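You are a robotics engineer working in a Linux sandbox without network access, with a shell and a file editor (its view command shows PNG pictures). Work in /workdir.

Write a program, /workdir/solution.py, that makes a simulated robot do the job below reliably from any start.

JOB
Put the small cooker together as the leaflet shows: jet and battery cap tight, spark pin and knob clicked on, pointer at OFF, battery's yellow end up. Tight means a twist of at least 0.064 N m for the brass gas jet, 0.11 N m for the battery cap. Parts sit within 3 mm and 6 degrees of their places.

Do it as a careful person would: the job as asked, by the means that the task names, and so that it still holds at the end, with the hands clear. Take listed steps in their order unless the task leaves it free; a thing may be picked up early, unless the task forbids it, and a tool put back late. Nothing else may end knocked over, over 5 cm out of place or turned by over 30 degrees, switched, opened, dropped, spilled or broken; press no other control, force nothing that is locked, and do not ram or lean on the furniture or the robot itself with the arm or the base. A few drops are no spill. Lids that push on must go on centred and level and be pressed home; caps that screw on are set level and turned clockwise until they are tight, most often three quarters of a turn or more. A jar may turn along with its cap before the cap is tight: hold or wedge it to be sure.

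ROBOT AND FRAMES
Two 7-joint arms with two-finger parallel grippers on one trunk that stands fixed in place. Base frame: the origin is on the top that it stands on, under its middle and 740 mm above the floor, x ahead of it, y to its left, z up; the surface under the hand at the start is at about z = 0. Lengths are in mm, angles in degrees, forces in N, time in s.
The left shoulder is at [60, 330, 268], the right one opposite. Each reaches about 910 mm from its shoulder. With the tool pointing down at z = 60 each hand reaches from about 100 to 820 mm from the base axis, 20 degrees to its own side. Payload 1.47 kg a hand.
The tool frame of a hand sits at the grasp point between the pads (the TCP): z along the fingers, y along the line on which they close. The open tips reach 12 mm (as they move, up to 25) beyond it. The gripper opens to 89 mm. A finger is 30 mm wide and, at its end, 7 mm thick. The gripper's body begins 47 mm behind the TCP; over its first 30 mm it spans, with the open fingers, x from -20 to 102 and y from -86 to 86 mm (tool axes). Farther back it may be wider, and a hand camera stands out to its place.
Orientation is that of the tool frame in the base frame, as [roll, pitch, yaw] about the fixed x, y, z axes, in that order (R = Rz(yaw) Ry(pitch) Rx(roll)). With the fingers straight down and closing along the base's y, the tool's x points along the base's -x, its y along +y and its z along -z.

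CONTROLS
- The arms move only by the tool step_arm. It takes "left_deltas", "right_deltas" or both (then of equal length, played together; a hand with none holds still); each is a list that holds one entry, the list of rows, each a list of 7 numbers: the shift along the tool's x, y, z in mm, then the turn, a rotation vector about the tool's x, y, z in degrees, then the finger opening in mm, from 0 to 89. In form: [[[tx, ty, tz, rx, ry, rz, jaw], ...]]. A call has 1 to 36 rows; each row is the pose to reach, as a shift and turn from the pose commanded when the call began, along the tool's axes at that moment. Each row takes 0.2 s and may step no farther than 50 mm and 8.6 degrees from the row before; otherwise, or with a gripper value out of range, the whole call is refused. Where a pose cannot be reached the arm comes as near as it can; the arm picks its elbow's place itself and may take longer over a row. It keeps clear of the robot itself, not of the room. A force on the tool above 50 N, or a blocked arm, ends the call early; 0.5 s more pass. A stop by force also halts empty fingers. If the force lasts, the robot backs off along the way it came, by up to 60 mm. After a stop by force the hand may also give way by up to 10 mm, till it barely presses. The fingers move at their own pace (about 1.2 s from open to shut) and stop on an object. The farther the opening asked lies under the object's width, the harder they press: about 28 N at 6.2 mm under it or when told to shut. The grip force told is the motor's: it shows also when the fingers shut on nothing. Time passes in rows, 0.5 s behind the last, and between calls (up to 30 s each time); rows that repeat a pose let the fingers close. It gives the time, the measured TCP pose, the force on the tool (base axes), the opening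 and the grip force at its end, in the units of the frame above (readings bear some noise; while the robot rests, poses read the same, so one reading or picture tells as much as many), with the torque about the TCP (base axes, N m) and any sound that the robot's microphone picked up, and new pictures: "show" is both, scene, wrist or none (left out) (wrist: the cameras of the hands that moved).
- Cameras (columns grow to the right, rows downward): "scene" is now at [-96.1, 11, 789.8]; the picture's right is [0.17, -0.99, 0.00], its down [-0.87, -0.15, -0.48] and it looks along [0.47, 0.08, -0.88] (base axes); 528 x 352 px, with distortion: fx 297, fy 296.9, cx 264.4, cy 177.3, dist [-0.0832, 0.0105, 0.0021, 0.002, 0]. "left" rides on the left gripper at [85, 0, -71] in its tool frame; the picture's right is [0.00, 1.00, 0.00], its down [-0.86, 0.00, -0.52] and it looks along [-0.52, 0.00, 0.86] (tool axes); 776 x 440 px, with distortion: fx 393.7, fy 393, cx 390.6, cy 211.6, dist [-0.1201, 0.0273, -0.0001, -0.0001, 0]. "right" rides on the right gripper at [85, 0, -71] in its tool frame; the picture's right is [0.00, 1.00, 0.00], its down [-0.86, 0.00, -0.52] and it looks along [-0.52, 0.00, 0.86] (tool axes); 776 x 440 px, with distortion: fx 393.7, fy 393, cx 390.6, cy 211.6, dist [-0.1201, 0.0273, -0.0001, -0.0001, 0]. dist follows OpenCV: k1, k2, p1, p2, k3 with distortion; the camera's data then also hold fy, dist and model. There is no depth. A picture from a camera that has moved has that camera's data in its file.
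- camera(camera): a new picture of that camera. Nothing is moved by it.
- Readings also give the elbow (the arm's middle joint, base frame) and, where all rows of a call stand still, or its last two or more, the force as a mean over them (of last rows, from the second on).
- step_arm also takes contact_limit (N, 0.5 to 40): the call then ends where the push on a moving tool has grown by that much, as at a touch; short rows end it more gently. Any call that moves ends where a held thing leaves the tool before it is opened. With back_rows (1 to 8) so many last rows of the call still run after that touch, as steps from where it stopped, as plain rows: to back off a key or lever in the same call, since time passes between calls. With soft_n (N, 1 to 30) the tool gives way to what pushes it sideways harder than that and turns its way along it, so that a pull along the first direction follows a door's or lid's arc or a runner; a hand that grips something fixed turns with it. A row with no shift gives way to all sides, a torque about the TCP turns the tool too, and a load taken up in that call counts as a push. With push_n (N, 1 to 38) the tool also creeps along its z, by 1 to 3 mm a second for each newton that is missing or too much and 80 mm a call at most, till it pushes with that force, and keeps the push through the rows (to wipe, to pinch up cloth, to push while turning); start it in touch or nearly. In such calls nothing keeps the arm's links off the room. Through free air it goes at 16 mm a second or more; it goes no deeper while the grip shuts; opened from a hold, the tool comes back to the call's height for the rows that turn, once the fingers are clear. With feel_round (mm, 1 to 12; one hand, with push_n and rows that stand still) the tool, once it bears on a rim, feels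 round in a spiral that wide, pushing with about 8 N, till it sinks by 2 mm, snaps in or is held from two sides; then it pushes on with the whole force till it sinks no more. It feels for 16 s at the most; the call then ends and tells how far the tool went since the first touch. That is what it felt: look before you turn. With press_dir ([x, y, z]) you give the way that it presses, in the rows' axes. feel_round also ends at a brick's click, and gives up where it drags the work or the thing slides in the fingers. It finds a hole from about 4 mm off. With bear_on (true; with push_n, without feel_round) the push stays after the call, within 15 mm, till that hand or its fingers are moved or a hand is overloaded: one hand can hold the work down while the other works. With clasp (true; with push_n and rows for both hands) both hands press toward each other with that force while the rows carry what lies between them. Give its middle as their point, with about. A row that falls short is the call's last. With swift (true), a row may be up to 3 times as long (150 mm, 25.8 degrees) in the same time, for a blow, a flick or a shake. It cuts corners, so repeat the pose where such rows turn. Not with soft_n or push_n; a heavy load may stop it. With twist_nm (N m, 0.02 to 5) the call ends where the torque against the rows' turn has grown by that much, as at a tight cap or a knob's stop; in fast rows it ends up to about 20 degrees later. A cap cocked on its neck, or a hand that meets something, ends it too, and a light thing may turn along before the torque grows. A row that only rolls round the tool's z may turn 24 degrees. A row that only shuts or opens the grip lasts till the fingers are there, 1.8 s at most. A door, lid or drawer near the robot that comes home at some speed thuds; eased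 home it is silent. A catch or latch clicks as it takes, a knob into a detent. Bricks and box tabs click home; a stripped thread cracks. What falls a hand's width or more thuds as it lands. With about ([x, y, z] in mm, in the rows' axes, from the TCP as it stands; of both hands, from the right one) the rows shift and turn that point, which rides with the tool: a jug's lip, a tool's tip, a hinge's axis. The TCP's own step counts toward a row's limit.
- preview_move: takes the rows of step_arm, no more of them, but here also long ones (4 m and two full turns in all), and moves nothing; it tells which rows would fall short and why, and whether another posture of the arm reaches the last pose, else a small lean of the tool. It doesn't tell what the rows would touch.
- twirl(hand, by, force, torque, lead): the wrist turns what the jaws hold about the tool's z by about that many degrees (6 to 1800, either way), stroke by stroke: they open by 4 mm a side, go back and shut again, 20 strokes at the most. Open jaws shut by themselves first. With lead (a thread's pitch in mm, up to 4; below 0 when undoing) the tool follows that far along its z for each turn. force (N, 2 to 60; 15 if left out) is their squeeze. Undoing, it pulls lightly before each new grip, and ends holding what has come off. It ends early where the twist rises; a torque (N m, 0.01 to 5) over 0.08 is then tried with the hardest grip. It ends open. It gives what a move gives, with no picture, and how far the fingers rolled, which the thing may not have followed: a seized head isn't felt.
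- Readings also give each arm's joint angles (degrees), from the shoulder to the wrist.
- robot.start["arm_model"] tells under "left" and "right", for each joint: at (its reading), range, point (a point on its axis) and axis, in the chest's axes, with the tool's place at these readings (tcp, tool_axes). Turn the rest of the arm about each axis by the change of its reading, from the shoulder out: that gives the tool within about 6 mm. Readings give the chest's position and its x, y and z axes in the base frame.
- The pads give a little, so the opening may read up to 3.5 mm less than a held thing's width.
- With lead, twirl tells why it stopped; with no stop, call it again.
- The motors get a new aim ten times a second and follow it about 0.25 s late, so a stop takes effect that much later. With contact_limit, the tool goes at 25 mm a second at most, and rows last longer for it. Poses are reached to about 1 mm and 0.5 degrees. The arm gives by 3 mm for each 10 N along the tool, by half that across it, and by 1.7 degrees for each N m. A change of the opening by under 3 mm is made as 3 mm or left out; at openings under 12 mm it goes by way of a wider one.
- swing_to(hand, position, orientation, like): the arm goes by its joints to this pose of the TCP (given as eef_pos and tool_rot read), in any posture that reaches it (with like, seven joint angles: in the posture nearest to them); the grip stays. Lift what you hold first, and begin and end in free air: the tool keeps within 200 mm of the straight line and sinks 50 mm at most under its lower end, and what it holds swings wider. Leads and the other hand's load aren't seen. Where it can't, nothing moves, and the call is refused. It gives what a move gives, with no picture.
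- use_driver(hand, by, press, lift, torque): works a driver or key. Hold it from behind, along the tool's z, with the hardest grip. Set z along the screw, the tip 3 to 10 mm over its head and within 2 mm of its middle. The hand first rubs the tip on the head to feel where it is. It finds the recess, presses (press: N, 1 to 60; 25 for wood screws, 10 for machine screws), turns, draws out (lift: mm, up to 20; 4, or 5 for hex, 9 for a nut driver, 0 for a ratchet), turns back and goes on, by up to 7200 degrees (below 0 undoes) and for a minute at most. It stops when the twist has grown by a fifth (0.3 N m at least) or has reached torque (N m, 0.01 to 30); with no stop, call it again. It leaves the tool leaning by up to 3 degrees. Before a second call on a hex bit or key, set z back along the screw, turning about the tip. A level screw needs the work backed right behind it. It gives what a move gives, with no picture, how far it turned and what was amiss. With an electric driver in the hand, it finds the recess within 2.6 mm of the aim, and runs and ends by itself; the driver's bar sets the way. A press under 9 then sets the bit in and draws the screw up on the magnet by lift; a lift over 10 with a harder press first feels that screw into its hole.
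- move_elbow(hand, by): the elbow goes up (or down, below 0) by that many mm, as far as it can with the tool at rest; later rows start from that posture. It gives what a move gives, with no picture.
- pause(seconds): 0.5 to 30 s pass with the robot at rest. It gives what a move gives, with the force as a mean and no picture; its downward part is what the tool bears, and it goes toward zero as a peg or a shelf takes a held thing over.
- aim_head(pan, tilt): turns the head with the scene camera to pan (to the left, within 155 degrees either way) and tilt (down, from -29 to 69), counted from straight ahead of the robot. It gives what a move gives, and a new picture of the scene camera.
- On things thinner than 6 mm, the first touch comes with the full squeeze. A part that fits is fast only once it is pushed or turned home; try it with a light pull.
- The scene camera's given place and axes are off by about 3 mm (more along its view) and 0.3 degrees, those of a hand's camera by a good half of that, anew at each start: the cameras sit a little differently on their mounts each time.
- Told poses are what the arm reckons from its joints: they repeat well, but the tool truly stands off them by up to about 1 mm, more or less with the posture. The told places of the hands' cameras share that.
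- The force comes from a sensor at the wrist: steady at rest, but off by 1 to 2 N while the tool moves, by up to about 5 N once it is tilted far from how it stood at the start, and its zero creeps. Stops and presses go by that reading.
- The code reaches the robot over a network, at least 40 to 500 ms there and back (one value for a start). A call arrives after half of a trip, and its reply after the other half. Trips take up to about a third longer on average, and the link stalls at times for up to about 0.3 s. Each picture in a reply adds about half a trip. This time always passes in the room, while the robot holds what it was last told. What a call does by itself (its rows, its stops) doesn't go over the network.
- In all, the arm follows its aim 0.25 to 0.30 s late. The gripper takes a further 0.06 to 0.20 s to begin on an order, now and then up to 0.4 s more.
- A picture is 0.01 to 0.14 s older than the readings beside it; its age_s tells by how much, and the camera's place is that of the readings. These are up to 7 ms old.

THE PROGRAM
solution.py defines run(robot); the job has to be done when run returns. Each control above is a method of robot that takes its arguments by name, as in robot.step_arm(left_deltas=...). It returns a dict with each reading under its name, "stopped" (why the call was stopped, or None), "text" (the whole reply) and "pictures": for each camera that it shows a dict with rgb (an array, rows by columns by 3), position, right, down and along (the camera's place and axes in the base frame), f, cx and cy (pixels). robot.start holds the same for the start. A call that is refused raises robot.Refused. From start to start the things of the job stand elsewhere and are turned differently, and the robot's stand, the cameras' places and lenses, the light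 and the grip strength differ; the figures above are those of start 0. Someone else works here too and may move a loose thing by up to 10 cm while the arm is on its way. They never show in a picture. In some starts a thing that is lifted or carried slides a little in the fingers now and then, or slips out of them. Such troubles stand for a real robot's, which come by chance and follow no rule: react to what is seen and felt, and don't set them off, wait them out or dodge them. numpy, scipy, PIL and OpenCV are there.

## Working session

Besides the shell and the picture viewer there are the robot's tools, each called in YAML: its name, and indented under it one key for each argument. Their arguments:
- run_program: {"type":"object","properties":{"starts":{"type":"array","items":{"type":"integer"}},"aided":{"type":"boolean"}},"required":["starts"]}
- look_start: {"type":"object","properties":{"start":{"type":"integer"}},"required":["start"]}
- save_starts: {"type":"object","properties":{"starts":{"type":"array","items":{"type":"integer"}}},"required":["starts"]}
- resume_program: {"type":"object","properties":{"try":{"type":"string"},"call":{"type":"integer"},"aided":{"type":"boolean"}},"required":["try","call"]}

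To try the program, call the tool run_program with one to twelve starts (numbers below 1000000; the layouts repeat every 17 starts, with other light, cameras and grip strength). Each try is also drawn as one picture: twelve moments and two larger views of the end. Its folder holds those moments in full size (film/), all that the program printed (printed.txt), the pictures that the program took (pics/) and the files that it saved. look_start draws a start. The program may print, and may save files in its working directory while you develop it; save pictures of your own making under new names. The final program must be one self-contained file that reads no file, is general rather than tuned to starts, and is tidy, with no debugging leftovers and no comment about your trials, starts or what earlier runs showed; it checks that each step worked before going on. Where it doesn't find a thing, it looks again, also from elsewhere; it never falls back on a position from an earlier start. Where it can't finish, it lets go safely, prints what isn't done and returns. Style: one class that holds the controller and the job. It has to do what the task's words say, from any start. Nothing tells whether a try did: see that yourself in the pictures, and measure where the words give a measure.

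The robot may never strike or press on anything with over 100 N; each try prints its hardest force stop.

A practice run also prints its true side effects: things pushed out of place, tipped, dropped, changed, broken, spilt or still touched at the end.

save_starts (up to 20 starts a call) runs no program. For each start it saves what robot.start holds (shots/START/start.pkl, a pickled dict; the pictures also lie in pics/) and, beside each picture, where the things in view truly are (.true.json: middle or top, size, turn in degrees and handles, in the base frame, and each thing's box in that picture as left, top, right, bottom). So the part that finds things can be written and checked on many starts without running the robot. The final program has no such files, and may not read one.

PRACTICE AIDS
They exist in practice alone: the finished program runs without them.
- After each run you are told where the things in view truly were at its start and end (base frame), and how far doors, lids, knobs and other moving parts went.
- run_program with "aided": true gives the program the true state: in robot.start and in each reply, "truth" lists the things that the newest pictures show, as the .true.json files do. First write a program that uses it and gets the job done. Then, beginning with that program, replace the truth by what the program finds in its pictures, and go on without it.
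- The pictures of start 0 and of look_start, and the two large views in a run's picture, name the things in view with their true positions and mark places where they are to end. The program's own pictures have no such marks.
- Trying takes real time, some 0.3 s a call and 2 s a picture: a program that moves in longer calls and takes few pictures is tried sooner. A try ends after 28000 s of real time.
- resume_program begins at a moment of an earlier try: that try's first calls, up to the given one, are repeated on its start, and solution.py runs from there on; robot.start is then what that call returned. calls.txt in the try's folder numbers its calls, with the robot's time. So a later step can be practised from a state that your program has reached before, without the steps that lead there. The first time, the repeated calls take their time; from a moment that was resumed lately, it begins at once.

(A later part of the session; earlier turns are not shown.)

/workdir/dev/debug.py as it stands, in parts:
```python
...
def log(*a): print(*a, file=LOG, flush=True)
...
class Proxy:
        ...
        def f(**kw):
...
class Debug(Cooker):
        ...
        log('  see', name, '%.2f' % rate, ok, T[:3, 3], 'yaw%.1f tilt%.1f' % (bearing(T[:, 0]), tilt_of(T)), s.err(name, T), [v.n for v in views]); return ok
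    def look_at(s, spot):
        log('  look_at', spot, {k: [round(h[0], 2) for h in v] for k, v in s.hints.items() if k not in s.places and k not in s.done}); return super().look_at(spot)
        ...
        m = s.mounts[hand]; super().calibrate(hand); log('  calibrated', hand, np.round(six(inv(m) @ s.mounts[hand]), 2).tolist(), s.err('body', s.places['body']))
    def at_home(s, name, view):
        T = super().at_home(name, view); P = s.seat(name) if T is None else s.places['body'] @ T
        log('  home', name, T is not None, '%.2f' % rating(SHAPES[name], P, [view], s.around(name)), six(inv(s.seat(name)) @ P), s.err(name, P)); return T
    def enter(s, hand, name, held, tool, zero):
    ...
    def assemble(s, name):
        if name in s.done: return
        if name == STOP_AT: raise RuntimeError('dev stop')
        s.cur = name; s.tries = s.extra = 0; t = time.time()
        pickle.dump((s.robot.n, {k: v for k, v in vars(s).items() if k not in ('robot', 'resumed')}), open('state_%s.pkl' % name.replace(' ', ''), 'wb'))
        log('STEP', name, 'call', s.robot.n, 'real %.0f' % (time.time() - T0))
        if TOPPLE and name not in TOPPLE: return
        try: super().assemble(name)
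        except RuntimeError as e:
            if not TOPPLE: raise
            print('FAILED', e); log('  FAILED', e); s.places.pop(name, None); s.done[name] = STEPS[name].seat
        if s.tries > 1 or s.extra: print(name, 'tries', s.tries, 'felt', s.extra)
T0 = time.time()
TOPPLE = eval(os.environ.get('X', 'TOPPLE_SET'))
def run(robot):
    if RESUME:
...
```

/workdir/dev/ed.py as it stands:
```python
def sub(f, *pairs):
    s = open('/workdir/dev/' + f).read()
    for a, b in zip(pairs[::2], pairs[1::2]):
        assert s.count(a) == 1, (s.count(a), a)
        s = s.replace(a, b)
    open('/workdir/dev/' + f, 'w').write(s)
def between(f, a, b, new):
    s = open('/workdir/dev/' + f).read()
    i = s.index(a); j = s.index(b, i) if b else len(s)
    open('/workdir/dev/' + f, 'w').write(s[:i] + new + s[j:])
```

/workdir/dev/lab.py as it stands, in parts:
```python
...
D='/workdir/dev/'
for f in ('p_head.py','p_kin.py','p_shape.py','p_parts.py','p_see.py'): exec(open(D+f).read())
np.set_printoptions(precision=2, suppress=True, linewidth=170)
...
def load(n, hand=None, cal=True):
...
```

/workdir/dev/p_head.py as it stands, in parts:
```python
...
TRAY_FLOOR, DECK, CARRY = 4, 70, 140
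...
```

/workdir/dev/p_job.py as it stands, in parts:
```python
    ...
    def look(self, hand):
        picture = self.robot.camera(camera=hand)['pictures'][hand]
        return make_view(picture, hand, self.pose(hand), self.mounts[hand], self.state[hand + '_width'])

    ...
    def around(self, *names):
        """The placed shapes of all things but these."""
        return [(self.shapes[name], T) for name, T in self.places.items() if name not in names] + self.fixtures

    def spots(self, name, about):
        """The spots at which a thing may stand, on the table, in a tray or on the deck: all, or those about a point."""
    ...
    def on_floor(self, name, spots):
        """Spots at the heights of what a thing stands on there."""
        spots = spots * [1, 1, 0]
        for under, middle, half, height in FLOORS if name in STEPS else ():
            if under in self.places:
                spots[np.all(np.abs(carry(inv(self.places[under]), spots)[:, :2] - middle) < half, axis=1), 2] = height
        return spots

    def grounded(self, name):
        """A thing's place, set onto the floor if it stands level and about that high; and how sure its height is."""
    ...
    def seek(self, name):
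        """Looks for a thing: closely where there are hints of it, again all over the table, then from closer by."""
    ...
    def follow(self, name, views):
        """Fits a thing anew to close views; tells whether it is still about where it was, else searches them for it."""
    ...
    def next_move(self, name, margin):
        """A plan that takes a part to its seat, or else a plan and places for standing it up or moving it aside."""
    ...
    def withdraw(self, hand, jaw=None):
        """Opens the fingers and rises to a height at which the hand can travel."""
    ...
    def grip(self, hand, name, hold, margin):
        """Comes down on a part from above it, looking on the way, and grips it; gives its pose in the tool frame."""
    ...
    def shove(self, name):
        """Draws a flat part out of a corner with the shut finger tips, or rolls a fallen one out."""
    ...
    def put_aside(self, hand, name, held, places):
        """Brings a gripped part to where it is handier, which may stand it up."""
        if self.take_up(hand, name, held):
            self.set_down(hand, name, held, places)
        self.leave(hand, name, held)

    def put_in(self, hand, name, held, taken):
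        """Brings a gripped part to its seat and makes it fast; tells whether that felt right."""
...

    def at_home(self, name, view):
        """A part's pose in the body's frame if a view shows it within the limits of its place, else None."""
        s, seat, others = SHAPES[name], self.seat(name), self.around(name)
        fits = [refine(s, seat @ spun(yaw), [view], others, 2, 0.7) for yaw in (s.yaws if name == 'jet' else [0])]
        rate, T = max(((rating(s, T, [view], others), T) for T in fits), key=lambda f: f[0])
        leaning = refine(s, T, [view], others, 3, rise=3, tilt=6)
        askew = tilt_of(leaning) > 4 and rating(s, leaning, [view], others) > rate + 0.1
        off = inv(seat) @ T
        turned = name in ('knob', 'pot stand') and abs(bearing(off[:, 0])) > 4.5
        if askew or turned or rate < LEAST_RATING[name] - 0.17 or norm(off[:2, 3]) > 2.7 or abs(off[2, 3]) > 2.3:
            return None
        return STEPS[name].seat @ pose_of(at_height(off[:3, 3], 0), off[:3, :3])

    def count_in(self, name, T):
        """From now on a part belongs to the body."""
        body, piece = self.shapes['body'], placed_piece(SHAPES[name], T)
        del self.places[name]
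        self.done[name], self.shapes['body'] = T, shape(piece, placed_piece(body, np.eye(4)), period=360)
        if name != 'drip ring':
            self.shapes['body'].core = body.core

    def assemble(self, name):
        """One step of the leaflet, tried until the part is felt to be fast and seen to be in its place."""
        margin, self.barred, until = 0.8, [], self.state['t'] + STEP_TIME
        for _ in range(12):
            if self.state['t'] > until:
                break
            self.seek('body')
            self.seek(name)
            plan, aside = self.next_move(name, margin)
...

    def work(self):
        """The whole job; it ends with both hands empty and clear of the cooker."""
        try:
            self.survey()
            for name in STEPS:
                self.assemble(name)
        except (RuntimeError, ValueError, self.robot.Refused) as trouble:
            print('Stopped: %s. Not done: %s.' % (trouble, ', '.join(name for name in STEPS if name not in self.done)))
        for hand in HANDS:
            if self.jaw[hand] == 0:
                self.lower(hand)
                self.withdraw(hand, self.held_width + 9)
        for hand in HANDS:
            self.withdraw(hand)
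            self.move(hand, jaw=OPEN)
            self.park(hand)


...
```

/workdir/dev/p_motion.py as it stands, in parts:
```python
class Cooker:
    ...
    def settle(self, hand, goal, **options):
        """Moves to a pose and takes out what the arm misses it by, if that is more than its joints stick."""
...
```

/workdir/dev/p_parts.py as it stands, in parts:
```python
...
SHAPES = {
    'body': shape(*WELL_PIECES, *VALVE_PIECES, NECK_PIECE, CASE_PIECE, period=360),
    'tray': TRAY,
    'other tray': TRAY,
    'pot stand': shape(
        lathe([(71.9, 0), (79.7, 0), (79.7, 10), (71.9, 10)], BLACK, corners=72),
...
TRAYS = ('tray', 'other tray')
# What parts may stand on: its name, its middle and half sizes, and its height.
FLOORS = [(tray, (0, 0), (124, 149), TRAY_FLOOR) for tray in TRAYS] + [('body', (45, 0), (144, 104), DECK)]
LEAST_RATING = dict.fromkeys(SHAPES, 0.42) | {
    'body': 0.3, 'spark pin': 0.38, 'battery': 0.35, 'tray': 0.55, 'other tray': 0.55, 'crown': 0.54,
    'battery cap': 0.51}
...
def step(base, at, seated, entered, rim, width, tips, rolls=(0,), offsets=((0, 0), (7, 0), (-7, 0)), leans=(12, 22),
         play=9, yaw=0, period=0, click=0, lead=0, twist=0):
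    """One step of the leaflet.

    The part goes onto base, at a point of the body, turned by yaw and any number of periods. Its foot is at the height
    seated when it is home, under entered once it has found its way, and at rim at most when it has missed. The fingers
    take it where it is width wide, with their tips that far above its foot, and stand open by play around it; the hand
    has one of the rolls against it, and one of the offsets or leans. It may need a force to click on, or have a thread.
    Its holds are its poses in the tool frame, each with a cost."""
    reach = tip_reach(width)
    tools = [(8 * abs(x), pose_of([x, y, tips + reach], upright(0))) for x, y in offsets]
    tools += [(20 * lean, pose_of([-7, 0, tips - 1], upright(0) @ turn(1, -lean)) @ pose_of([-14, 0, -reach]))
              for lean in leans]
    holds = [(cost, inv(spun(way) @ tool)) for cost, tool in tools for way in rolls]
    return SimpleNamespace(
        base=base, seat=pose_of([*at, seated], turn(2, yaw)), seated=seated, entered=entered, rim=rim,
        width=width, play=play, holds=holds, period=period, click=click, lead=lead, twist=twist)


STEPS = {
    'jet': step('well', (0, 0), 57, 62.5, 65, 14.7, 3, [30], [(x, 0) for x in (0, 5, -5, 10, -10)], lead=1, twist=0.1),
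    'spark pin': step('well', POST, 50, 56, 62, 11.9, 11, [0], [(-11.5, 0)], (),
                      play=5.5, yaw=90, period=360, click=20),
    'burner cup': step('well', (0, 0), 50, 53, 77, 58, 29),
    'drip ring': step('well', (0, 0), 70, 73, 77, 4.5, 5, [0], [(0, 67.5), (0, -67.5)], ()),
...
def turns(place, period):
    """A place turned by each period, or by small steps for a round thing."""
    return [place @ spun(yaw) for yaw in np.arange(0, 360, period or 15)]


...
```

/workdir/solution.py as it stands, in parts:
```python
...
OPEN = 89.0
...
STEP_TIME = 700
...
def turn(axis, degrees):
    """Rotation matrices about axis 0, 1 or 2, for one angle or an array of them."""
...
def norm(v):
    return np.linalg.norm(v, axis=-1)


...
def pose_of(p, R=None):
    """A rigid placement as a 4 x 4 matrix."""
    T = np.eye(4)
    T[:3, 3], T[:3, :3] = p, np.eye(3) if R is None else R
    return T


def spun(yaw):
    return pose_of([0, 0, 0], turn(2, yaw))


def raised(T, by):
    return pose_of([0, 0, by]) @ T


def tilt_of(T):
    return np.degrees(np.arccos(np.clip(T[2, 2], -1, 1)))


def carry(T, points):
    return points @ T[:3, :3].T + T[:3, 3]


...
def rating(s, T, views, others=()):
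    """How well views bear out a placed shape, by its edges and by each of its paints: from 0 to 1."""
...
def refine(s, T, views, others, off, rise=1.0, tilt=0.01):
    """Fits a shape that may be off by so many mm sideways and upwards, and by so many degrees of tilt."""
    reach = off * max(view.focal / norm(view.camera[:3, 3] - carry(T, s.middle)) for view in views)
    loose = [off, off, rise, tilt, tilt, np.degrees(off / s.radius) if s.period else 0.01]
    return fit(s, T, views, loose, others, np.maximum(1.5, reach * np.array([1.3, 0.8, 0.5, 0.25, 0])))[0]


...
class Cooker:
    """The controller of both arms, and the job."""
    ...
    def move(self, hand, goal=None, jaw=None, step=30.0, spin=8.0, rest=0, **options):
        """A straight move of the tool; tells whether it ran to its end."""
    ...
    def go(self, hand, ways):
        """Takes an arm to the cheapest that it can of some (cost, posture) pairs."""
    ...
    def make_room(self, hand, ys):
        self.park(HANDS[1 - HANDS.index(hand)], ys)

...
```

```bash
cd /workdir/dev; cat > /tmp/e.py <<'EOF'
import sys,re; sys.path.insert(0,'/workdir/dev')
from ed import *
sub('p_job.py', '''        """Spots at the heights of what a thing stands on there."""
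''', '''        """Spots at the heights of what a thing stands on there, be that its seat once a hand has been at it."""
''', """                spots[np.all(np.abs(carry(inv(self.places[under]), spots)[:, :2] - middle) < half, axis=1), 2] = height
""", """                spots[np.all(np.abs(carry(inv(self.places[under]), spots)[:, :2] - middle) < half, axis=1), 2] = height
        if name in self.handled and 'body' in self.places:
            spots[norm((spots - self.seat(name)[:3, 3])[:, :2]) < 8, 2] = STEPS[name].resting
""")
between('p_job.py', "    def at_home(self, name, view):", "        off = inv(seat) @ T", '''    def at_home(self, name, views):
        """A part's pose in the body's frame if views show it in its place, give or take their error; else None."""
        s, seat, others = SHAPES[name], self.seat(name), self.around(name)
        fits = [refine(s, seat @ spun(yaw), views, others, 2, 0.7) for yaw in (s.yaws if name == 'jet' else [0])]
        rate, T = max(((rating(s, T, views, others), T) for T in fits), key=lambda f: f[0])
        leaning = refine(s, T, views, others, 3, rise=3, tilt=6)
        askew = tilt_of(leaning) > 4 and rating(s, leaning, views, others) > rate + 0.1
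''')
sub('p_job.py', "norm(off[:2, 3]) > 2.7 or", "norm(off[:2, 3]) > 3.7 or")
between('p_job.py', "    def assemble(self, name):", "    def work(self):", '''    def checks_out(self, name, views):
        """Counts a part in if views show it in its place; tells whether they do."""
        T = self.at_home(name, views) if views else None
        if T is not None:
            self.count_in(name, T)
        return T is not None

    def assemble(self, name):
        """One step of the leaflet, tried until the part is seen to be in its place and felt to be fast there."""
        step, margin, fast, self.barred, until = STEPS[name], 0.8, False, [], self.state['t'] + STEP_TIME
        for _ in range(12):
            if self.state['t'] > until:
                break
            self.seek('body')
            self.seek(name)
            seat = self.seat(name)[:3, 3]
            if norm(self.places[name][:3, 3] - seat) < 8 and (fast or not (step.click or step.lead)):
                if self.checks_out(name, self.look_at(seat)):
                    return
            plan, aside = self.next_move(name, margin)
            if plan is None:
                if margin < 0.8:
                    self.shove(name)
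                margin, self.barred = 0.3, []
                del self.places[name]
                continue
            hand, hold, ways = plan
            opening = self.width(name, hold) + step.play
            self.make_room(hand, [self.places[name][1, 3], seat[1]])
            self.handled.add(name)
            held = self.grip(hand, name, hold, margin) if self.go(hand, ways) else None
            if held is None:
                margin += 1.5 * bool(self.state['stopped'])
                self.withdraw(hand, opening)
                continue
            taken, fast = self.places.pop(name), False
            if aside is not None:
                self.put_aside(hand, name, held, aside)
                self.withdraw(hand, opening)
                continue
            fast = self.put_in(hand, name, held, taken)
            self.withdraw(hand, opening)
            self.move(hand, jaw=OPEN, rest=1)
            views = [self.look(hand)]
            if fast and self.checks_out(name, views):
                return
            self.follow(name, views)
        raise RuntimeError('the %s would not go into its place' % name)

''')
sub('p_parts.py', """        base=base, seat=pose_of([*at, seated], turn(2, yaw)), seated=seated, entered=entered, rim=rim,
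        width=width,""", """        base=base, seat=pose_of([*at, seated], turn(2, yaw)), seated=seated, entered=entered, rim=rim,
        resting=seated + 2.5 * lead + click / 14,
        width=width,""")
sub('debug.py', """    def at_home(s, name, view):
        T = super().at_home(name, view);""", """    def at_home(s, name, views):
        if name in BLIND and len(views) == 1 and name not in s.toppled: s.toppled = s.toppled | {name}; log('  BLIND'); s.places.pop(name) if BLIND[name] else 0; s.lost = BLIND[name]; return None
        T = super().at_home(name, views);""", "rating(SHAPES[name], P, [view], s.around(name))", "rating(SHAPES[name], P, views, s.around(name))",
"T0 = time.time()\n", "T0 = time.time()\nBLIND = {}\n", """    def look_at(s, spot):""", """    def follow(s, name, views):
        return super().follow(name, views) if name in s.places else False
    def look_at(s, spot):""")
EOF
python3 /tmp/e.py; ./mk final; grep -n "def step" -A20 p_parts.py; cat > t41.py <<'EOF'
import sys,pickle,glob,time,os
exec(open('/workdir/solution.py').read().split('# ======== development')[0])
from multiprocessing import Pool
def one(d):
    n,sv=pickle.load(open(d+'/state_jet.pkl','rb')); c=Cooker.__new__(Cooker); vars(c).update(sv); c.barred=[]; c.shapes=dict(SHAPES); c.done={}; t=d[-3:]
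    for name,st in STEPS.items():
        c.places[name]=raised(c.seat(name),st.resting-st.seated)
        t+=' %s:%s'%(name[:6],''.join('-' if c.plan(name,st.holds,turns(c.seat(name),st.period),m) is None else 'y' for m in (0.8,0.3)))
        c.count_in(name,st.seat)
    return t
if __name__=='__main__':
    for t in Pool(2).map(one,sorted(glob.glob('/workdir/runs/040_start*'))[:6]): print(t)
EOF
python3 t41.py
```

```text
89:def step(base, at, seated, entered, rim, width, tips, rolls=(0,), offsets=((0, 0), (7, 0), (-7, 0)), leans=(12, 22),
90-         play=9, yaw=0, period=0, click=0, lead=0, twist=0):
91-    """One step of the leaflet.
92-
93-    The part goes onto base, at a point of the body, turned by yaw and any number of periods. Its foot is at the height
94-    seated when it is home, under entered once it has found its way, and at rim at most when it has missed. The fingers
95-    take it where it is width wide, with their tips that far above its foot, and stand open by play around it; the hand
96-    has one of the rolls against it, and one of the offsets or leans. It may need a force to click on, or have a thread.
97-    Its holds are its poses in the tool frame, each with a cost."""
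98-    reach = tip_reach(width)
99-    tools = [(8 * abs(x), pose_of([x, y, tips + reach], upright(0))) for x, y in offsets]
100-    tools += [(20 * lean, pose_of([-7, 0, tips - 1], upright(0) @ turn(1, -lean)) @ pose_of([-14, 0, -reach]))
101-              for lean in leans]
102-    holds = [(cost, inv(spun(way) @ tool)) for cost, tool in tools for way in rolls]
103-    return SimpleNamespace(
104-        base=base, seat=pose_of([*at, seated], turn(2, yaw)), seated=seated, entered=entered, rim=rim,
105-        resting=seated + 2.5 * lead + click / 14,
106-        width=width, play=play, holds=holds, period=period, click=click, lead=lead, twist=twist)
107-
108-
109-STEPS = {
120 jet:yy spark :yy burner:yy drip r:yy flame :yy crown:yy collar:yy knob:yy batter:yy batter:yy pot st:yy
127 jet:yy spark :yy burner:yy drip r:yy flame :yy crown:yy collar:yy knob:yy batter:yy batter:yy pot st:yy
129 jet:yy spark :yy burner:yy drip r:yy flame :yy crown:yy collar:yy knob:yy batter:yy batter:yy pot st:yy
130 jet:yy spark :yy burner:yy drip r:yy flame :yy crown:yy collar:yy knob:yy batter:yy batter:yy pot st:yy
133 jet:yy spark :yy burner:yy drip r:yy flame :yy crown:yy collar:yy knob:yy batter:yy batter:yy pot st:yy
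136 jet:yy spark :yy burner:yy drip r:yy flame :yy crown:yy collar:yy knob:yy batter:yy batter:yy pot st:yy
```

```bash
cd /workdir/runs; sed -n '228,248p' 042_start3400/calls.txt; cat > /workdir/solution.py <<'EOF'
import pickle
def run(robot):
    s = robot.start
    print(s['text'][:1500])
    pickle.dump(s, open('at.pkl', 'wb'))
    c = robot.camera(camera='left')
    pickle.dump(c, open('cam_left.pkl', 'wb'))
    print([t for t in c['truth'] if 'crown' in t['name']])
EOF
```

```text
228 566.0 s step_arm
229 566.4 s camera
230 569.4 s step_arm
231 571.2 s step_arm
232 573.7 s step_arm
233 576.2 s swing_to
234 578.5 s swing_to
235 580.1 s swing_to
236 583.1 s swing_to
237 584.5 s step_arm
238 585.0 s camera
239 588.1 s step_arm
240 588.6 s camera
241 590.6 s step_arm
242 592.3 s step_arm
243 594.5 s step_arm
244 596.3 s step_arm
245 597.7 s step_arm
246 600.0 s step_arm
247 600.5 s camera
248 603.2 s swing_to
```

resume_program:
  try: "042_start3400"
  call: 241
  aided: true

```text
start 3400: the program ran to its end; ended at 590 s after 1 calls; force stops 0; side effects: none; picture: runs/045_start3400/film.png
truly, at the start (base frame, mm): small cooker body middle [281.0, 83.0, 45.0], turned -87.0 degrees; burner cup middle [224.0, 508.0, 25.0], turned -26.0 degrees; drip ring middle [380.0, -249.0, 10.0], turned -102.0 degrees; brass flame ring middle [222.0, 401.0, 14.0], turned 79.0 degrees; burner crown middle [238.0, 327.0, 13.0], turned -92.0 degrees; round pot stand middle [386.0, 403.0, 29.0], turned -92.0 degrees; ignition battery middle [400.0, -371.0, 29.0], turned -102.0 degrees; spark pin middle [332.0, -356.0, 26.0], turned 78.0 degrees; flame knob middle [235.0, -258.0, 18.0], turned -52.0 degrees; fittings tray middle [320.0,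 -267.0, 9.0], turned -102.0 degrees; leaflet middle [621.0, 71.0, 133.0], turned -87.0 degrees; burner tray middle [341.0, 405.0, 7.0], turned -92.0 degrees
truly, at the end (base frame, mm): small cooker body middle [281.0, 83.0, 45.0], turned -87.0 degrees; burner cup middle [279.0, 140.0, 71.0], turned -173.0 degrees; drip ring middle [279.0, 140.0, 76.0], turned -25.0 degrees; brass flame ring middle [279.0, 140.0, 94.0], turned 124.0 degrees; burner crown middle [280.0, 140.0, 105.0], turned -1.0 degrees; round pot stand middle [386.0, 403.0, 29.0], turned -92.0 degrees; knob collar middle [223.0, -148.0, 9.0], turned -176.0 degrees; ignition battery middle [400.0, -371.0, 29.0], turned -102.0 degrees; spark pin middle [316.0, 142.0, 72.0], turned -157.0 degrees; flame knob middle [235.0, -258.0, 18.0], turned -52.0 degrees; battery cap middle [200.0, -328.0, 17.0], turned 78.0 degrees; burner tray middle [341.0, 405.0, 7.0], turned -92.0 degrees; fittings tray middle [320.0, -267.0, 9.0], turned -102.0 degrees; leaflet middle [621.0, 71.0, 133.0], turned -87.0 degrees
t: 588.5
left_eef_pos: [279.2, 139.3, 141.4]
left_tool_rot: [179.9, 0.0, 78.1]
left_force: [0.0, 0.3, -0.1]
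left_ft_torque: [-0.06, -0.02, 0.01]
left_width: 26.2
left_grip_force: 0.4
left_joint angles: [39.1, -29.3, 2.1, 159.4, 1.2, 49.8, 118.2]
left_elbow: [-17.0, 389.8, 548.8]
right_eef_pos: [300.8, -379.3, 300.0]
right_tool_rot: [179.9, -0.2, 45.0]
right_force: [-0.1, -0.1, 0.1]
right_ft_torque: [0.03, -0.01, 0.02]
right_width: 89.0
right_grip_force: 0.2
right_joint angles: [-11.8, -47.3, 0.1, 143.3, 0.2, 83.8, -56.7]
right_elbow: [-116.0, -293.0, 504.9]
left joints allow a turn about the tool's z of: [340.0, -100.0]
chest position: [0.1, -0.0, 268.2]
chest axes: [[1.0, 0.0, 0.0], [0.0, 1.0, 0.0], [0.0, 0.0, 1.0]]
stopped in row 6 (left hand): the held thing left the tool; the commanded pose is now the measured one
[{'name': 'burner crown', 'centre': [280.0, 140.0, 105.0], 'size': [38.0, 38.0, 17.0], 'yaw': -1.0, 'tilt': 0, 'foot_top_z': [96.0, 113.0]}]
```

```bash
cd /workdir/dev; ./mk final; cat > t42.py <<'EOF'
import re,glob
for d in sorted(glob.glob('/workdir/runs/0[2-4]*_start*')):
    try: L=open(d+'/log.txt').read().split('\n')
    except OSError: continue
    step='';tg=None;t=0;ng=0;prev=''
    for i,l in enumerate(L):
        if l.startswith('STEP'): step=l[5:].split(' call')[0]
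        m=re.match(r'\s+#(\d+) t(\d+) (.) (\w+) \[(.*?)\]',l)
        if m: t=int(m[2]); n=int(m[1])
        if l.startswith('  grip') and 'True' in l: tg,ng=t,n
        if 'left the tool' in l or 'held thing' in l or 'e measured one' in l and 'contact_limit' not in l and m and m[4]=='step_' and 'push' not in l:
            print(d[-14:],step,'t+%d'%(t-(tg or 0)),'call+%d'%(n-ng),m[4],m[5],re.sub(' +',' ',l[l.index('Tz'):])[:110])
        if l.startswith('  SLID'): print('      slid',d[-14:],step,'t+%d'%(t-(tg or 0)),l[6:])
EOF
python3 t42.py | grep -v "041_\|contact" | cut -c1-200 | tail -70
```

```text
ns/034_start10 flame ring t+4 call+2 step_  87.5 158.4 138.  Tz0.02 w0.0 STOP e held thing left the tool; the commanded pose is now the measured one 
      slid ns/034_start11 flame ring t+9  flame ring [ 1.1 -0.1  1. ] 3
      slid ns/034_start14 knob t+8  knob [ 0.  -0.4  4.7] 0
uns/034_start6 burner cup t+4 call+2 step_  61.5 485.  159.  Tz0.00 w19.2 STOP e held thing left the tool; the commanded pose is now the measured one 
ns/035_start12 jet t+6 call+3 step_  268.8 -326.6   70.3 Tz0.00 w14.8 STOP earm on something outside); the commanded pose is now the measured one 
ns/035_start12 jet t+11 call+5 step_  266.8 -326.7   98.4 Tz0.00 w34.0 STOP earm on something outside); the commanded pose is now the measured one 
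ns/035_start12 jet t+18 call+9 step_  273.1 -328.4  163.4 Tz-0.01 w24.0 STOP earm on something outside); the commanded pose is now the measured one 
ns/035_start12 battery cap t+5 call+3 step_  188.4 -338.5   81.7 Tz-0.03 w32.8 STOP earm on something outside); the commanded pose is now the measured one 
ns/035_start12 battery cap t+6 call+4 step_  186.6 -340.9   80.6 Tz0.00 w52.0 STOP earm on something outside); the commanded pose is now the measured one 
ns/035_start12 battery cap t+7 call+5 step_  184.9 -340.7   79.7 Tz-0.02 w52.0 STOP earm on something outside); the commanded pose is now the measured one 
ns/035_start12 battery cap t+9 call+6 step_  183.5 -339.8   78.5 Tz-0.02 w52.0 STOP earm on something outside); the commanded pose is now the measured one 
ns/035_start12 battery cap t+12 call+8 step_  180.1 -342.3   77.7 Tz-0.01 w40.8 STOP earm on something outside); the commanded pose is now the measured one 
ns/035_start12 battery cap t+13 call+9 step_  178.3 -346.5   77.  Tz-0.02 w40.8 STOP earm on something outside); the commanded pose is now the measured one 
      slid ns/035_start14 battery cap t+8  battery cap [0.4 0.2 2. ] 4
      slid ns/035_start14 battery cap t+11  battery cap [ 0.5 -0.1  1. ] 4
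ns/035_start15 battery cap t+6 call+3 step_  241.2 -354.7   71.5 Tz0.00 w32.6 STOP earm on something outside); the commanded pose is now the measured one 
ns/035_start15 battery cap t+15 call+9 step_  253.5 -355.2  126.3 Tz0.00 w42.2 STOP earm on something outside); the commanded pose is now the measured one 
uns/035_start2 battery cap t+8 call+6 step_  256.  -378.1  113.1 Tz0.01 w52.1 STOP earm on something outside); the commanded pose is now the measured one 
uns/035_start2 battery cap t+10 call+8 step_  254.5 -374.5  113.7 Tz0.02 w40.7 STOP earm on something outside); the commanded pose is now the measured one 
uns/035_start2 battery cap t+11 call+9 step_  253.7 -372.3  114.7 Tz0.01 w40.7 STOP earm on something outside); the commanded pose is now the measured one 
uns/035_start4 battery cap t+5 call+3 step_  241.2 -330.9   86.4 Tz0.00 w32.1 STOP earm on something outside); the commanded pose is now the measured one 
uns/035_start4 battery cap t+9 call+5 step_  238.  -334.1   87.  Tz0.00 w51.3 STOP earm on something outside); the commanded pose is now the measured one 
uns/035_start4 battery cap t+10 call+6 step_  237.  -333.7   86.7 Tz0.00 w51.3 STOP earm on something outside); the commanded pose is now the measured one 
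uns/035_start4 battery cap t+13 call+8 step_  233.9 -337.8   86.6 Tz0.00 w41.1 STOP earm on something outside); the commanded pose is now the measured one 
uns/035_start4 battery cap t+15 call+9 step_  232.2 -338.7   90.1 Tz-0.01 w41.1 STOP earm on something outside); the commanded pose is now the measured one 
uns/035_start5 jet t+17 call+9 step_  285.  -264.7  111.9 Tz0.01 w24.1 STOP earm on something outside); the commanded pose is now the measured one 
uns/035_start5 jet t+19 call+10 step_  280.7 -261.9  127.4 Tz-0.01 w24.1 STOP earm on something outside); the commanded pose is now the measured one 
uns/035_start5 battery cap t+5 call+3 step_  236.4 -313.3   79.8 Tz-0.02 w32.4 STOP earm on something outside); the commanded pose is now the measured one 
uns/035_start5 battery cap t+14 call+8 step_  238.6 -310.7  125.8 Tz-0.02 w41.8 STOP earm on something outside); the commanded pose is now the measured one 
uns/035_start7 battery cap t+6 call+3 step_  215.1 -323.2   67.4 Tz0.00 w32.8 STOP earm on something outside); the commanded pose is now the measured one 
uns/035_start7 battery cap t+8 call+5 step_  212.7 -325.9   66.  Tz0.00 w51.7 STOP earm on something outside); the commanded pose is now the measured one 
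uns/035_start7 battery cap t+11 call+6 step_  208.9 -333.3   64.  Tz0.00 w51.7 STOP earm on something outside); the commanded pose is now the measured one 
uns/035_start7 battery cap t+15 call+8 step_  205.3 -335.2   62.5 Tz0.01 w41.6 STOP earm on something outside); the commanded pose is now the measured one 
uns/035_start7 battery cap t+16 call+9 step_  203.5 -336.2   61.9 Tz0.00 w41.6 STOP earm on something outside); the commanded pose is now the measured one 
      slid uns/035_start9 spark pin t+9  spark pin [2.7 0.8 0.7] 22
      slid uns/035_start9 spark pin t+12  spark pin [ 4.   1.  -0.4] 7
      slid uns/035_start9 burner cup t+137  burner cup [0.3 0.5 2.3] 4
      slid uns/035_start9 burner cup t+264  burner cup [-0.4  0.5  1.9] 3
      slid uns/035_start9 burner cup t+132  burner cup [-1.1 -0.1  4.3] 6
      slid uns/035_start9 burner cup t+268  burner cup [-1.3 -0.6  2.9] 4
      slid uns/035_start9 burner cup t+257  burner cup [-0.4  0.2  2.2] 3
      slid uns/035_start9 burner cup t+383  burner cup [-0.9  0.   2.1] 3
      slid uns/035_start9 burner cup t+136  burner cup [-0.1 -0.3  2.3] 3
      slid uns/035_start9 burner cup t+274  burner cup [-0.8 -0.3  1.4] 3
      slid uns/035_start9 burner cup t+129  burner cup [-0.2  0.2  2.1] 4
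      slid uns/035_start9 burner cup t+256  burner cup [0.  0.3 2. ] 4
      slid uns/035_start9 burner cup t+128  burner cup [-0.6 -0.3  3.1] 8
      slid uns/035_start9 burner cup t+258  burner cup [-1.6 -0.6  3.4] 9
      slid uns/035_start9 burner cup t+378  burner cup [-1.7  0.3  1.2] 5
      slid uns/035_start9 battery cap t+7  battery cap [ 0.7 -0.9  1.4] 3
      slid uns/035_start9 battery cap t+9  battery cap [ 0.3 -0.3  1.7] 5
s/038_start104 pot stand t+3 call+2 step_ 411.5 367.1 171.6 Tz-0.02 w0.0 STOP e held thing left the tool; the commanded pose is now the measured one 
      slid s/038_start104 pot stand t+7  pot stand [1.1 0.4 7.1] 3
      slid s/038_start105 pot stand t+7  pot stand [0.5 0.2 6.7] 2
      slid s/038_start106 battery cap t+12  battery cap [1.3 0.2 0. ] 5
      slid s/038_start108 jet t+7  jet [ 1.1  0.7 -2.9] 0
      slid s/038_start108 battery cap t+9  battery cap [ 0.8 -0.3  1.3] 5
s/038_start111 flame ring t+2 call+2 step_ 105.8 496.6  52.2 Tz0.00 w17.7 STOP e held thing left the tool; the commanded pose is now the measured one 
s/038_start118 drip ring t+4 call+3 swing  347.3 -275.   169.4 Tz-0.03 w0.0 STOP e held thing left the tool; the commanded pose is now the measured one [ 14 -32 -3 156 -2 56
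s/040_start120 drip ring t+3 call+2 step_ 332.9 -91.5 169.  Tz-0.01 w0.0 STOP e held thing left the tool; the commanded pose is now the measured one 
      slid s/040_start120 drip ring t+7  drip ring [-0.   1.4  5.9] 2
      slid s/040_start120 flame ring t+15  flame ring [-1.3 -0.2  1.2] 3
      slid s/040_start127 drip ring t+7  drip ring [-0.   0.4  5.2] 2
      slid s/040_start127 crown t+13  crown [-0.9 -0.4  7.2] 7
      slid s/040_start127 crown t+15  crown [ 1.9  0.6 -0.8] 3
s/040_start127 pot stand t+4 call+2 step_ 375.8 380.5 184.7 Tz0.00 w0.0 STOP e held thing left the tool; the commanded pose is now the measured one 
      slid s/040_start140 flame ring t+7  flame ring [0.8 0.3 6.2] 0
      slid s/040_start142 battery cap t+9  battery cap [ 1.   0.  -8.1] 0
      slid s/040_start142 battery cap t+13  battery cap [ 3.3 -0.8 -1.3] 11
      slid s/040_start142 pot stand t+10  pot stand [ 1.7 -0.5 12.8] 5
```

```bash
cd /workdir/dev; cat > /tmp/e.py <<'EOF'
import sys,re; sys.path.insert(0,'/workdir/dev')
from ed import *
sub('p_parts.py', """FLOORS = [(tray, (0, 0), (124, 149), TRAY_FLOOR) for tray in TRAYS] + [('body', (45, 0), (144, 104), DECK)]
""", """FLOORS = [(tray, (0, 0), (124, 149), TRAY_FLOOR) for tray in TRAYS]
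FLOORS += [('body', (45, 0), (144, 104), DECK), ('body', (0, 0), (40, 40), 50)]
""", """    seated when it is home, under entered once it has found its way, and at rim at most when it has missed. The fingers
    take it where it is width wide, with their tips that far above its foot, and stand open by play around it; the hand
    has one of the rolls against it, and one of the offsets or leans. It may need a force to click on, or have a thread.
    Its holds are its poses in the tool frame, each with a cost.""", """    seated when it is home, under entered once it has found its way, and at rim at most when it has missed. The fingers
    take it where it is width wide, with their tips that far above its foot, and stand open by play around it; the hand
    has one of the rolls against it, and one of the offsets or leans. It may need a force to click on, or have a thread,
    and rests a little higher until it is fast. Its holds are its poses in the tool frame, each with a cost.""",
"""        resting=seated + 2.5 * lead + click / 14,
        width=width, play=play, holds=holds, period=period, click=click, lead=lead, twist=twist)""",
"""        resting=seated + (1.5 if click else 2.5 * lead), width=width, play=play, holds=holds, period=period,
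        click=click, lead=lead, twist=twist)""")
sub('debug.py', """        if name in BLIND and len(views) == 1 and name not in s.toppled: s.toppled = s.toppled | {name}; log('  BLIND'); s.places.pop(name) if BLIND[name] else 0; s.lost = BLIND[name]; return None
""", "", "BLIND = {}\n", "", """    def follow(s, name, views):
        return super().follow(name, views) if name in s.places else False
""", """    def settle(s, hand, goal, **o):
        name = s.cur
        if DROP and o.get('contact_limit') == 8 and name not in s.toppled and (o['step'] == 4 or np.random.rand() < 0.4):
            s.toppled = s.toppled | {name}; f = np.random.rand(); P = s.aim[hand].copy(); P[:3, 3] += f * (goal - P)[:3, 3]
            s.move(hand, P, step=10); log('  DROP', name, 'over rim %.0f' % (P[2, 3] - goal[2, 3] + (4 if o['step'] == 4 else 24)))
            s.move(hand, jaw=s.held_width + 7, rest=2); s.move(hand, raised(P, 45), step=20); s.move(hand, jaw=0, rest=1)
            return False
        return super().settle(hand, goal, **o)
""", "            if not TOPPLE: raise", "            if not TOPPLE and not DROP: raise", "def run(robot):", "DROP = TOPPLE.pop('drop', 0)\ndef run(robot):")
EOF
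python3 /tmp/e.py; TOP="{'drop': 1}" ./mk
```

```text
(no output)
```

run_program:
  starts: [129,133,139,143,148,152]
  aided: true

```text
start 129: the program ran to its end; ended at 1361 s after 758 calls; force stops 0; side effects: none; picture: runs/046_start129/film.png
truly, at the start (base frame, mm): small cooker body middle [308.0, -127.0, 45.0], turned 22.0 degrees; burner cup middle [253.0, 268.0, 25.0], turned -90.0 degrees; drip ring middle [372.0, -394.0, 10.0], turned 74.0 degrees; brass flame ring middle [87.0, 200.0, 10.0], turned 180.0 degrees; burner crown middle [253.0, 108.0, 13.0], turned -90.0 degrees; round pot stand middle [398.0, 190.0, 29.0], turned -90.0 degrees; knob collar middle [231.0, -370.0, 9.0], turned 102.0 degrees; ignition battery middle [448.0, -531.0, 29.0], turned -92.0 degrees; brass gas jet middle [308.0, -527.0, 14.0], turned 88.0 degrees; spark pin middle [378.0, -529.0, 26.0], turned 88.0 degrees; flame knob middle [224.0, -450.0, 18.0], turned 49.0 degrees; battery cap middle [243.0, -525.0, 17.0], turned 88.0 degrees; leaflet middle [618.0, -115.0, 133.0], turned -90.0 degrees; burner tray middle [353.0, 190.0, 7.0], turned -90.0 degrees
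truly, at the end (base frame, mm): small cooker body middle [307.0, -130.0, 45.0], turned 23.0 degrees; burner cup middle [254.0, -153.0, 71.0], turned -96.0 degrees; drip ring middle [257.0, -153.0, 80.0], turned 112.0 degrees; brass flame ring middle [221.0, -135.0, 100.0], turned 22.0 degrees; burner crown middle [275.0, -157.0, 100.0], turned -33.0 degrees; round pot stand middle [256.0, -152.0, 95.0], turned -157.0 degrees; knob collar middle [404.0, -145.0, 75.0], turned -178.0 degrees; brass gas jet middle [254.0, -152.0, 66.0], turned 135.0 degrees; flame knob middle [404.0, -145.0, 93.0], turned 23.0 degrees; battery cap middle [361.0, -47.0, 83.0], turned 117.0 degrees; fittings tray middle [350.0, -443.0, 9.0], turned -92.0 degrees; burner tray middle [353.0, 190.0, 7.0], turned -90.0 degrees
jet tries 2 felt 0
slid spark pin [  1.6   0.9 -10.3] 0
slid spark pin [  1.8   1.  -10.6] 0
slid spark pin [  0.9   0.4 -10.4] 0
slid spark pin [  1.7   0.9 -10.8] 0
slid spark pin [ 0.9  0.7 -9.9] 0
slid spark pin [  1.5   0.8 -10. ] 0
spark pin tries 3 felt 0
FAILED the flame ring is not to be found
FAILED the crown is not to be found
slid collar [-0.3  0.1  6. ] 7
collar tries 2 felt 0
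knob tries 2 felt 0
battery cap tries 2 felt 0
done 11 calls 758 elbow gap 295 fold 179 real 2478

start 133: the program ran to its end; ended at 1396 s after 697 calls; force stops 0; side effects: none; picture: runs/046_start133/film.png
truly, at the start (base frame, mm): small cooker body middle [357.0, 167.0, 45.0], turned 97.0 degrees; burner cup middle [85.0, 641.0, 21.0], turned 64.0 degrees; drip ring middle [408.0, -126.0, 10.0], turned -90.0 degrees; brass flame ring middle [62.0, 506.0, 10.0], turned -178.0 degrees; burner crown middle [253.0, 408.0, 13.0], turned -90.0 degrees; round pot stand middle [398.0, 490.0, 29.0], turned -90.0 degrees; knob collar middle [289.0, -90.0, 9.0], turned 48.0 degrees; ignition battery middle [454.0, -241.0, 29.0], turned -90.0 degrees; brass gas jet middle [314.0, -242.0, 14.0], turned 90.0 degrees; spark pin middle [384.0, -241.0, 26.0], turned 90.0 degrees; flame knob middle [231.0, -178.0, 18.0], turned 108.0 degrees; battery cap middle [249.0, -242.0, 17.0], turned 90.0 degrees; burner tray middle [353.0, 490.0, 7.0], turned -90.0 degrees; fittings tray middle [353.0, -157.0, 9.0], turned -90.0 degrees; leaflet middle [626.0, 173.0, 133.0], turned -89.0 degrees
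truly, at the end (base frame, mm): small cooker body middle [355.0, 168.0, 45.0], turned 98.0 degrees; burner cup middle [363.0, 110.0, 71.0], turned -152.0 degrees; drip ring middle [363.0, 111.0, 76.0], turned -46.0 degrees; brass flame ring middle [363.0, 110.0, 94.0], turned 161.0 degrees; burner crown middle [363.0, 111.0, 105.0], turned -86.0 degrees; round pot stand middle [362.0, 107.0, 101.0], turned -172.0 degrees; knob collar middle [395.0, 256.0, 75.0], turned 52.0 degrees; spark pin middle [326.0, 106.0, 73.0], turned 90.0 degrees; flame knob middle [395.0, 257.0, 93.0], turned 97.0 degrees; battery cap middle [289.0, 242.0, 83.0], turned -153.0 degrees; burner tray middle [353.0, 490.0, 7.0], turned -90.0 degrees; fittings tray middle [353.0, -157.0, 9.0], turned -90.0 degrees; leaflet middle [626.0, 173.0, 133.0], turned -89.0 degrees
jet tries 2 felt 0
FAILED the spark pin is not to be found
drip ring tries 2 felt 0
slid knob [-0.8  0.   3. ] 2
slid knob [-1.1 -0.4  2.8] 2
knob tries 2 felt 5
battery cap tries 2 felt 0
done 11 calls 697 elbow gap 135 fold 178 real 2357

start 139: the program ran to its end; ended at 1969 s after 831 calls; force stops 0; side effects: none; picture: runs/046_start139/film.png
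truly, at the start (base frame, mm): small cooker body middle [285.0, -123.0, 45.0], turned -93.0 degrees; burner cup middle [132.0, 210.0, 21.0], turned 166.0 degrees; drip ring middle [385.0, -427.0, 10.0], turned -96.0 degrees; brass flame ring middle [218.0, 339.0, 12.0], turned 40.0 degrees; burner crown middle [253.0, 108.0, 13.0], turned -90.0 degrees; round pot stand middle [398.0, 190.0, 29.0], turned -90.0 degrees; knob collar middle [250.0, -372.0, 9.0], turned -96.0 degrees; ignition battery middle [419.0, -546.0, 29.0], turned -96.0 degrees; brass gas jet middle [279.0, -533.0, 14.0], turned 84.0 degrees; spark pin middle [349.0, -540.0, 26.0], turned 84.0 degrees; flame knob middle [242.0, -454.0, 18.0], turned -46.0 degrees; battery cap middle [215.0, -527.0, 17.0], turned 84.0 degrees; leaflet middle [616.0, -114.0, 133.0], turned -90.0 degrees; burner tray middle [353.0, 190.0, 7.0], turned -90.0 degrees; fittings tray middle [327.0, -452.0, 9.0], turned -96.0 degrees
truly, at the end (base frame, mm): small cooker body middle [283.0, -125.0, 45.0], turned -94.0 degrees; burner cup middle [287.0, -67.0, 71.0], turned -133.0 degrees; drip ring middle [286.0, -70.0, 79.0], turned -85.0 degrees; brass flame ring middle [280.0, -96.0, 100.0], turned -147.0 degrees; burner crown middle [286.0, -61.0, 98.0], turned -14.0 degrees; round pot stand middle [286.0, -70.0, 95.0], turned -92.0 degrees; knob collar middle [226.0, -203.0, 75.0], turned -110.0 degrees; spark pin middle [324.0, -70.0, 73.0], turned -130.0 degrees; flame knob middle [226.0, -204.0, 93.0], turned -93.0 degrees; battery cap middle [333.0, -211.0, 83.0], turned -160.0 degrees; fittings tray middle [327.0, -452.0, 9.0], turned -96.0 degrees; burner tray middle [353.0, 190.0, 7.0], turned -90.0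 degrees
jet tries 2 felt 0
FAILED the spark pin would not go into its place
FAILED the burner cup is not to be found
FAILED the flame ring is not to be found
FAILED the crown is not to be found
knob tries 2 felt 0
battery cap tries 2 felt 0
done 11 calls 831 elbow gap 278 fold 178 real 2973

start 143: the program ran to its end; ended at 1802 s after 1027 calls; force stops 0; side effects: none; picture: runs/046_start143/film.png
truly, at the start (base frame, mm): small cooker body middle [261.0, 97.0, 45.0], turned -173.0 degrees; burner cup middle [155.0, 509.0, 21.0], turned 98.0 degrees; drip ring middle [402.0, -216.0, 10.0], turned -96.0 degrees; brass flame ring middle [253.0, 382.0, 14.0], turned -90.0 degrees; burner crown middle [253.0, 308.0, 13.0], turned -90.0 degrees; round pot stand middle [398.0, 390.0, 29.0], turned -90.0 degrees; knob collar middle [236.0, -148.0, 9.0], turned 135.0 degrees; ignition battery middle [435.0, -335.0, 29.0], turned -96.0 degrees; brass gas jet middle [296.0, -321.0, 14.0], turned 84.0 degrees; spark pin middle [366.0, -328.0, 26.0], turned 84.0 degrees; flame knob middle [260.0, -229.0, 18.0], turned -30.0 degrees; battery cap middle [232.0, -315.0, 17.0], turned 84.0 degrees; leaflet middle [618.0, 85.0, 133.0], turned -90.0 degrees; burner tray middle [353.0, 390.0, 7.0], turned -90.0 degrees; fittings tray middle [345.0, -241.0, 9.0], turned -96.0 degrees
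truly, at the end (base frame, mm): small cooker body middle [247.0, 98.0, 45.0], turned -171.0 degrees; burner cup middle [305.0, 108.0, 71.0], turned 111.0 degrees; drip ring middle [304.0, 107.0, 76.0], turned -52.0 degrees; brass flame ring middle [305.0, 108.0, 94.0], turned -155.0 degrees; burner crown middle [305.0, 109.0, 105.0], turned -125.0 degrees; round pot stand middle [303.0, 105.0, 95.0], turned -170.0 degrees; knob collar middle [158.0, 137.0, 75.0], turned 132.0 degrees; ignition battery middle [552.0, -207.0, 7.0], turned -143.0 degrees; spark pin middle [310.0, 70.0, 73.0], turned 117.0 degrees; flame knob middle [192.0, 135.0, 90.0], turned -175.0 degrees; battery cap middle [437.0, 118.0, 17.0], turned -101.0 degrees; burner tray middle [353.0, 390.0, 7.0], turned -90.0 degrees; fittings tray middle [344.0, -241.0, 9.0], turned -96.0 degrees; leaflet middle [618.0, 85.0, 133.0], turned -90.0 degrees
jet tries 2 felt 0
FAILED the spark pin would not go into its place
slid burner cup [ 0.9 -0.4  3.4] 3
drip ring tries 2 felt 0
slid flame ring [ 0.8 -0.3  3.6] 0
slid knob [0.2 0.7 2.4] 3
slid knob [-0.3 -0.4  3.3] 1
FAILED the knob is not to be found
knob tries 3 felt 0
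FAILED the battery is not to be found
battery tries 2 felt 0
FAILED the battery cap is not to be found
slid pot stand [-0.9  0.5  8.8] 3
slid pot stand [-2.9 -0.3  5. ] 3
slid pot stand [-3.5 -0.1  5.2] 3
pot stand tries 2 felt 0
done 11 calls 1027 elbow gap 138 fold 178 real 2988

start 148: the program ran to its end; ended at 1444 s after 758 calls; force stops 0; side effects: none; picture: runs/046_start148/film.png
truly, at the start (base frame, mm): small cooker body middle [248.0, 85.0, 45.0], turned -171.0 degrees; drip ring middle [358.0, -210.0, 10.0], turned -90.0 degrees; brass flame ring middle [197.0, 398.0, 14.0], turned -90.0 degrees; burner crown middle [197.0, 324.0, 13.0], turned -90.0 degrees; round pot stand middle [343.0, 405.0, 29.0], turned -90.0 degrees; knob collar middle [182.0, -160.0, 9.0], turned 23.0 degrees; ignition battery middle [403.0, -325.0, 29.0], turned -90.0 degrees; brass gas jet middle [263.0, -325.0, 14.0], turned 90.0 degrees; spark pin middle [333.0, -325.0, 26.0], turned 90.0 degrees; flame knob middle [218.0, -250.0, 18.0], turned -40.0 degrees; battery cap middle [198.0, -325.0, 17.0], turned 90.0 degrees; fittings tray middle [303.0, -240.0, 9.0], turned -90.0 degrees; leaflet middle [571.0, 72.0, 133.0], turned -92.0 degrees; burner tray middle [298.0, 405.0, 7.0], turned -90.0 degrees
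truly, at the end (base frame, mm): small cooker body middle [245.0, 89.0, 45.0], turned -172.0 degrees; burner cup middle [302.0, 97.0, 71.0], turned 76.0 degrees; drip ring middle [302.0, 96.0, 76.0], turned -67.0 degrees; brass flame ring middle [302.0, 97.0, 94.0], turned -170.0 degrees; burner crown middle [301.0, 96.0, 105.0], turned -148.0 degrees; round pot stand middle [303.0, 96.0, 95.0], turned -172.0 degrees; knob collar middle [157.0, 130.0, 75.0], turned 75.0 degrees; spark pin middle [307.0, 60.0, 73.0], turned -141.0 degrees; flame knob middle [156.0, 129.0, 93.0], turned -172.0 degrees; battery cap middle [171.0, 23.0, 83.0], turned -168.0 degrees; burner tray middle [298.0, 405.0, 7.0], turned -90.0 degrees; fittings tray middle [303.0, -240.0, 9.0], turned -90.0 degrees
jet tries 2 felt 0
FAILED the spark pin is not to be found
burner cup tries 2 felt 0
knob tries 2 felt 0
battery tries 4 felt 0
battery cap tries 2 felt 0
pot stand tries 3 felt 0
done 11 calls 758 elbow gap 121 fold 177 real 2489

start 152: the program ran to its end; ended at 2733 s after 1301 calls; force stops 0; side effects: none; picture: runs/046_start152/film.png
truly, at the start (base frame, mm): small cooker body middle [274.0, -15.0, 45.0], turned -170.0 degrees; burner cup middle [221.0, 435.0, 21.0], turned 137.0 degrees; drip ring middle [406.0, -308.0, 10.0], turned -91.0 degrees; brass flame ring middle [219.0, 319.0, 14.0], turned -73.0 degrees; burner crown middle [214.0, 203.0, 13.0], turned -94.0 degrees; round pot stand middle [364.0, 275.0, 29.0], turned -94.0 degrees; knob collar middle [241.0, -243.0, 9.0], turned -73.0 degrees; ignition battery middle [449.0, -424.0, 29.0], turned -91.0 degrees; brass gas jet middle [309.0, -422.0, 14.0], turned 89.0 degrees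; spark pin middle [379.0, -423.0, 26.0], turned 89.0 degrees; battery cap middle [244.0, -421.0, 17.0], turned 89.0 degrees; leaflet middle [620.0, 114.0, 133.0], turned -92.0 degrees; fittings tray middle [351.0, -337.0, 9.0], turned -91.0 degrees; burner tray middle [319.0, 278.0, 7.0], turned -94.0 degrees
truly, at the end (base frame, mm): small cooker body middle [292.0, -44.0, 45.0], turned -169.0 degrees; burner cup middle [288.0, -123.0, 91.0], turned -29.0 degrees; drip ring middle [348.0, -32.0, 76.0], turned -80.0 degrees; brass flame ring middle [351.0, -30.0, 68.0], turned -116.0 degrees; burner crown middle [375.0, -14.0, 79.0], turned -73.0 degrees; round pot stand middle [364.0, 275.0, 29.0], turned -94.0 degrees; knob collar middle [201.0, -9.0, 75.0], turned -20.0 degrees; ignition battery middle [302.0, -60.0, 89.0], turned -3.0 degrees; spark pin middle [321.0, -48.0, 67.0], turned 149.0 degrees; flame knob middle [201.0, -9.0, 93.0], turned -170.0 degrees; battery cap middle [244.0, -421.0, 17.0], turned 89.0 degrees; fittings tray middle [351.0, -337.0, 9.0], turned -91.0 degrees; burner tray middle [319.0, 278.0, 7.0], turned -94.0 degrees; leaflet middle [620.0, 114.0, 133.0], turned -92.0 degrees
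jet tries 3 felt 0
slid spark pin [-0.4 -0.5 -6.1] 24
slid spark pin [-0.1 -0.3 -6.1] 24
slid spark pin [ 0.2 -1.2 -5.9] 24
FAILED the spark pin is not to be found
spark pin tries 2 felt 66
FAILED the burner cup is not to be found
FAILED the flame ring is not to be found
FAILED the crown is not to be found
crown tries 2 felt 0
knob tries 2 felt 0
nexpr>
    if all(self.hop(hand, a, b) for a, b in zip(route, route[1:])):
           ~~~~~~~~^^^^^^^^^^^^
  File "solution.py", line 918, in hop
    whole = self.call('swing_to', hand=hand, position=p[-1].tolist(),
                      orientation=angles.tolist(), like=b.tolist())
  File "solution.py", line 755, in call
    self.state = getattr(self.robot, control)(**arguments)
                 ~~~~~~~~~~~~~~~~~~~~~~~~~~~~^^^^^^^^^^^^^
  File "solution.py", line 1549, in f
    if s.n > 1300: raise SystemError('call cap')
                   ^^^^^^^^^^^^^^^^^^^^^^^^^^^^^
SystemError: call cap

done 8 calls 1301 elbow gap 181 fold 179 real 3914
```

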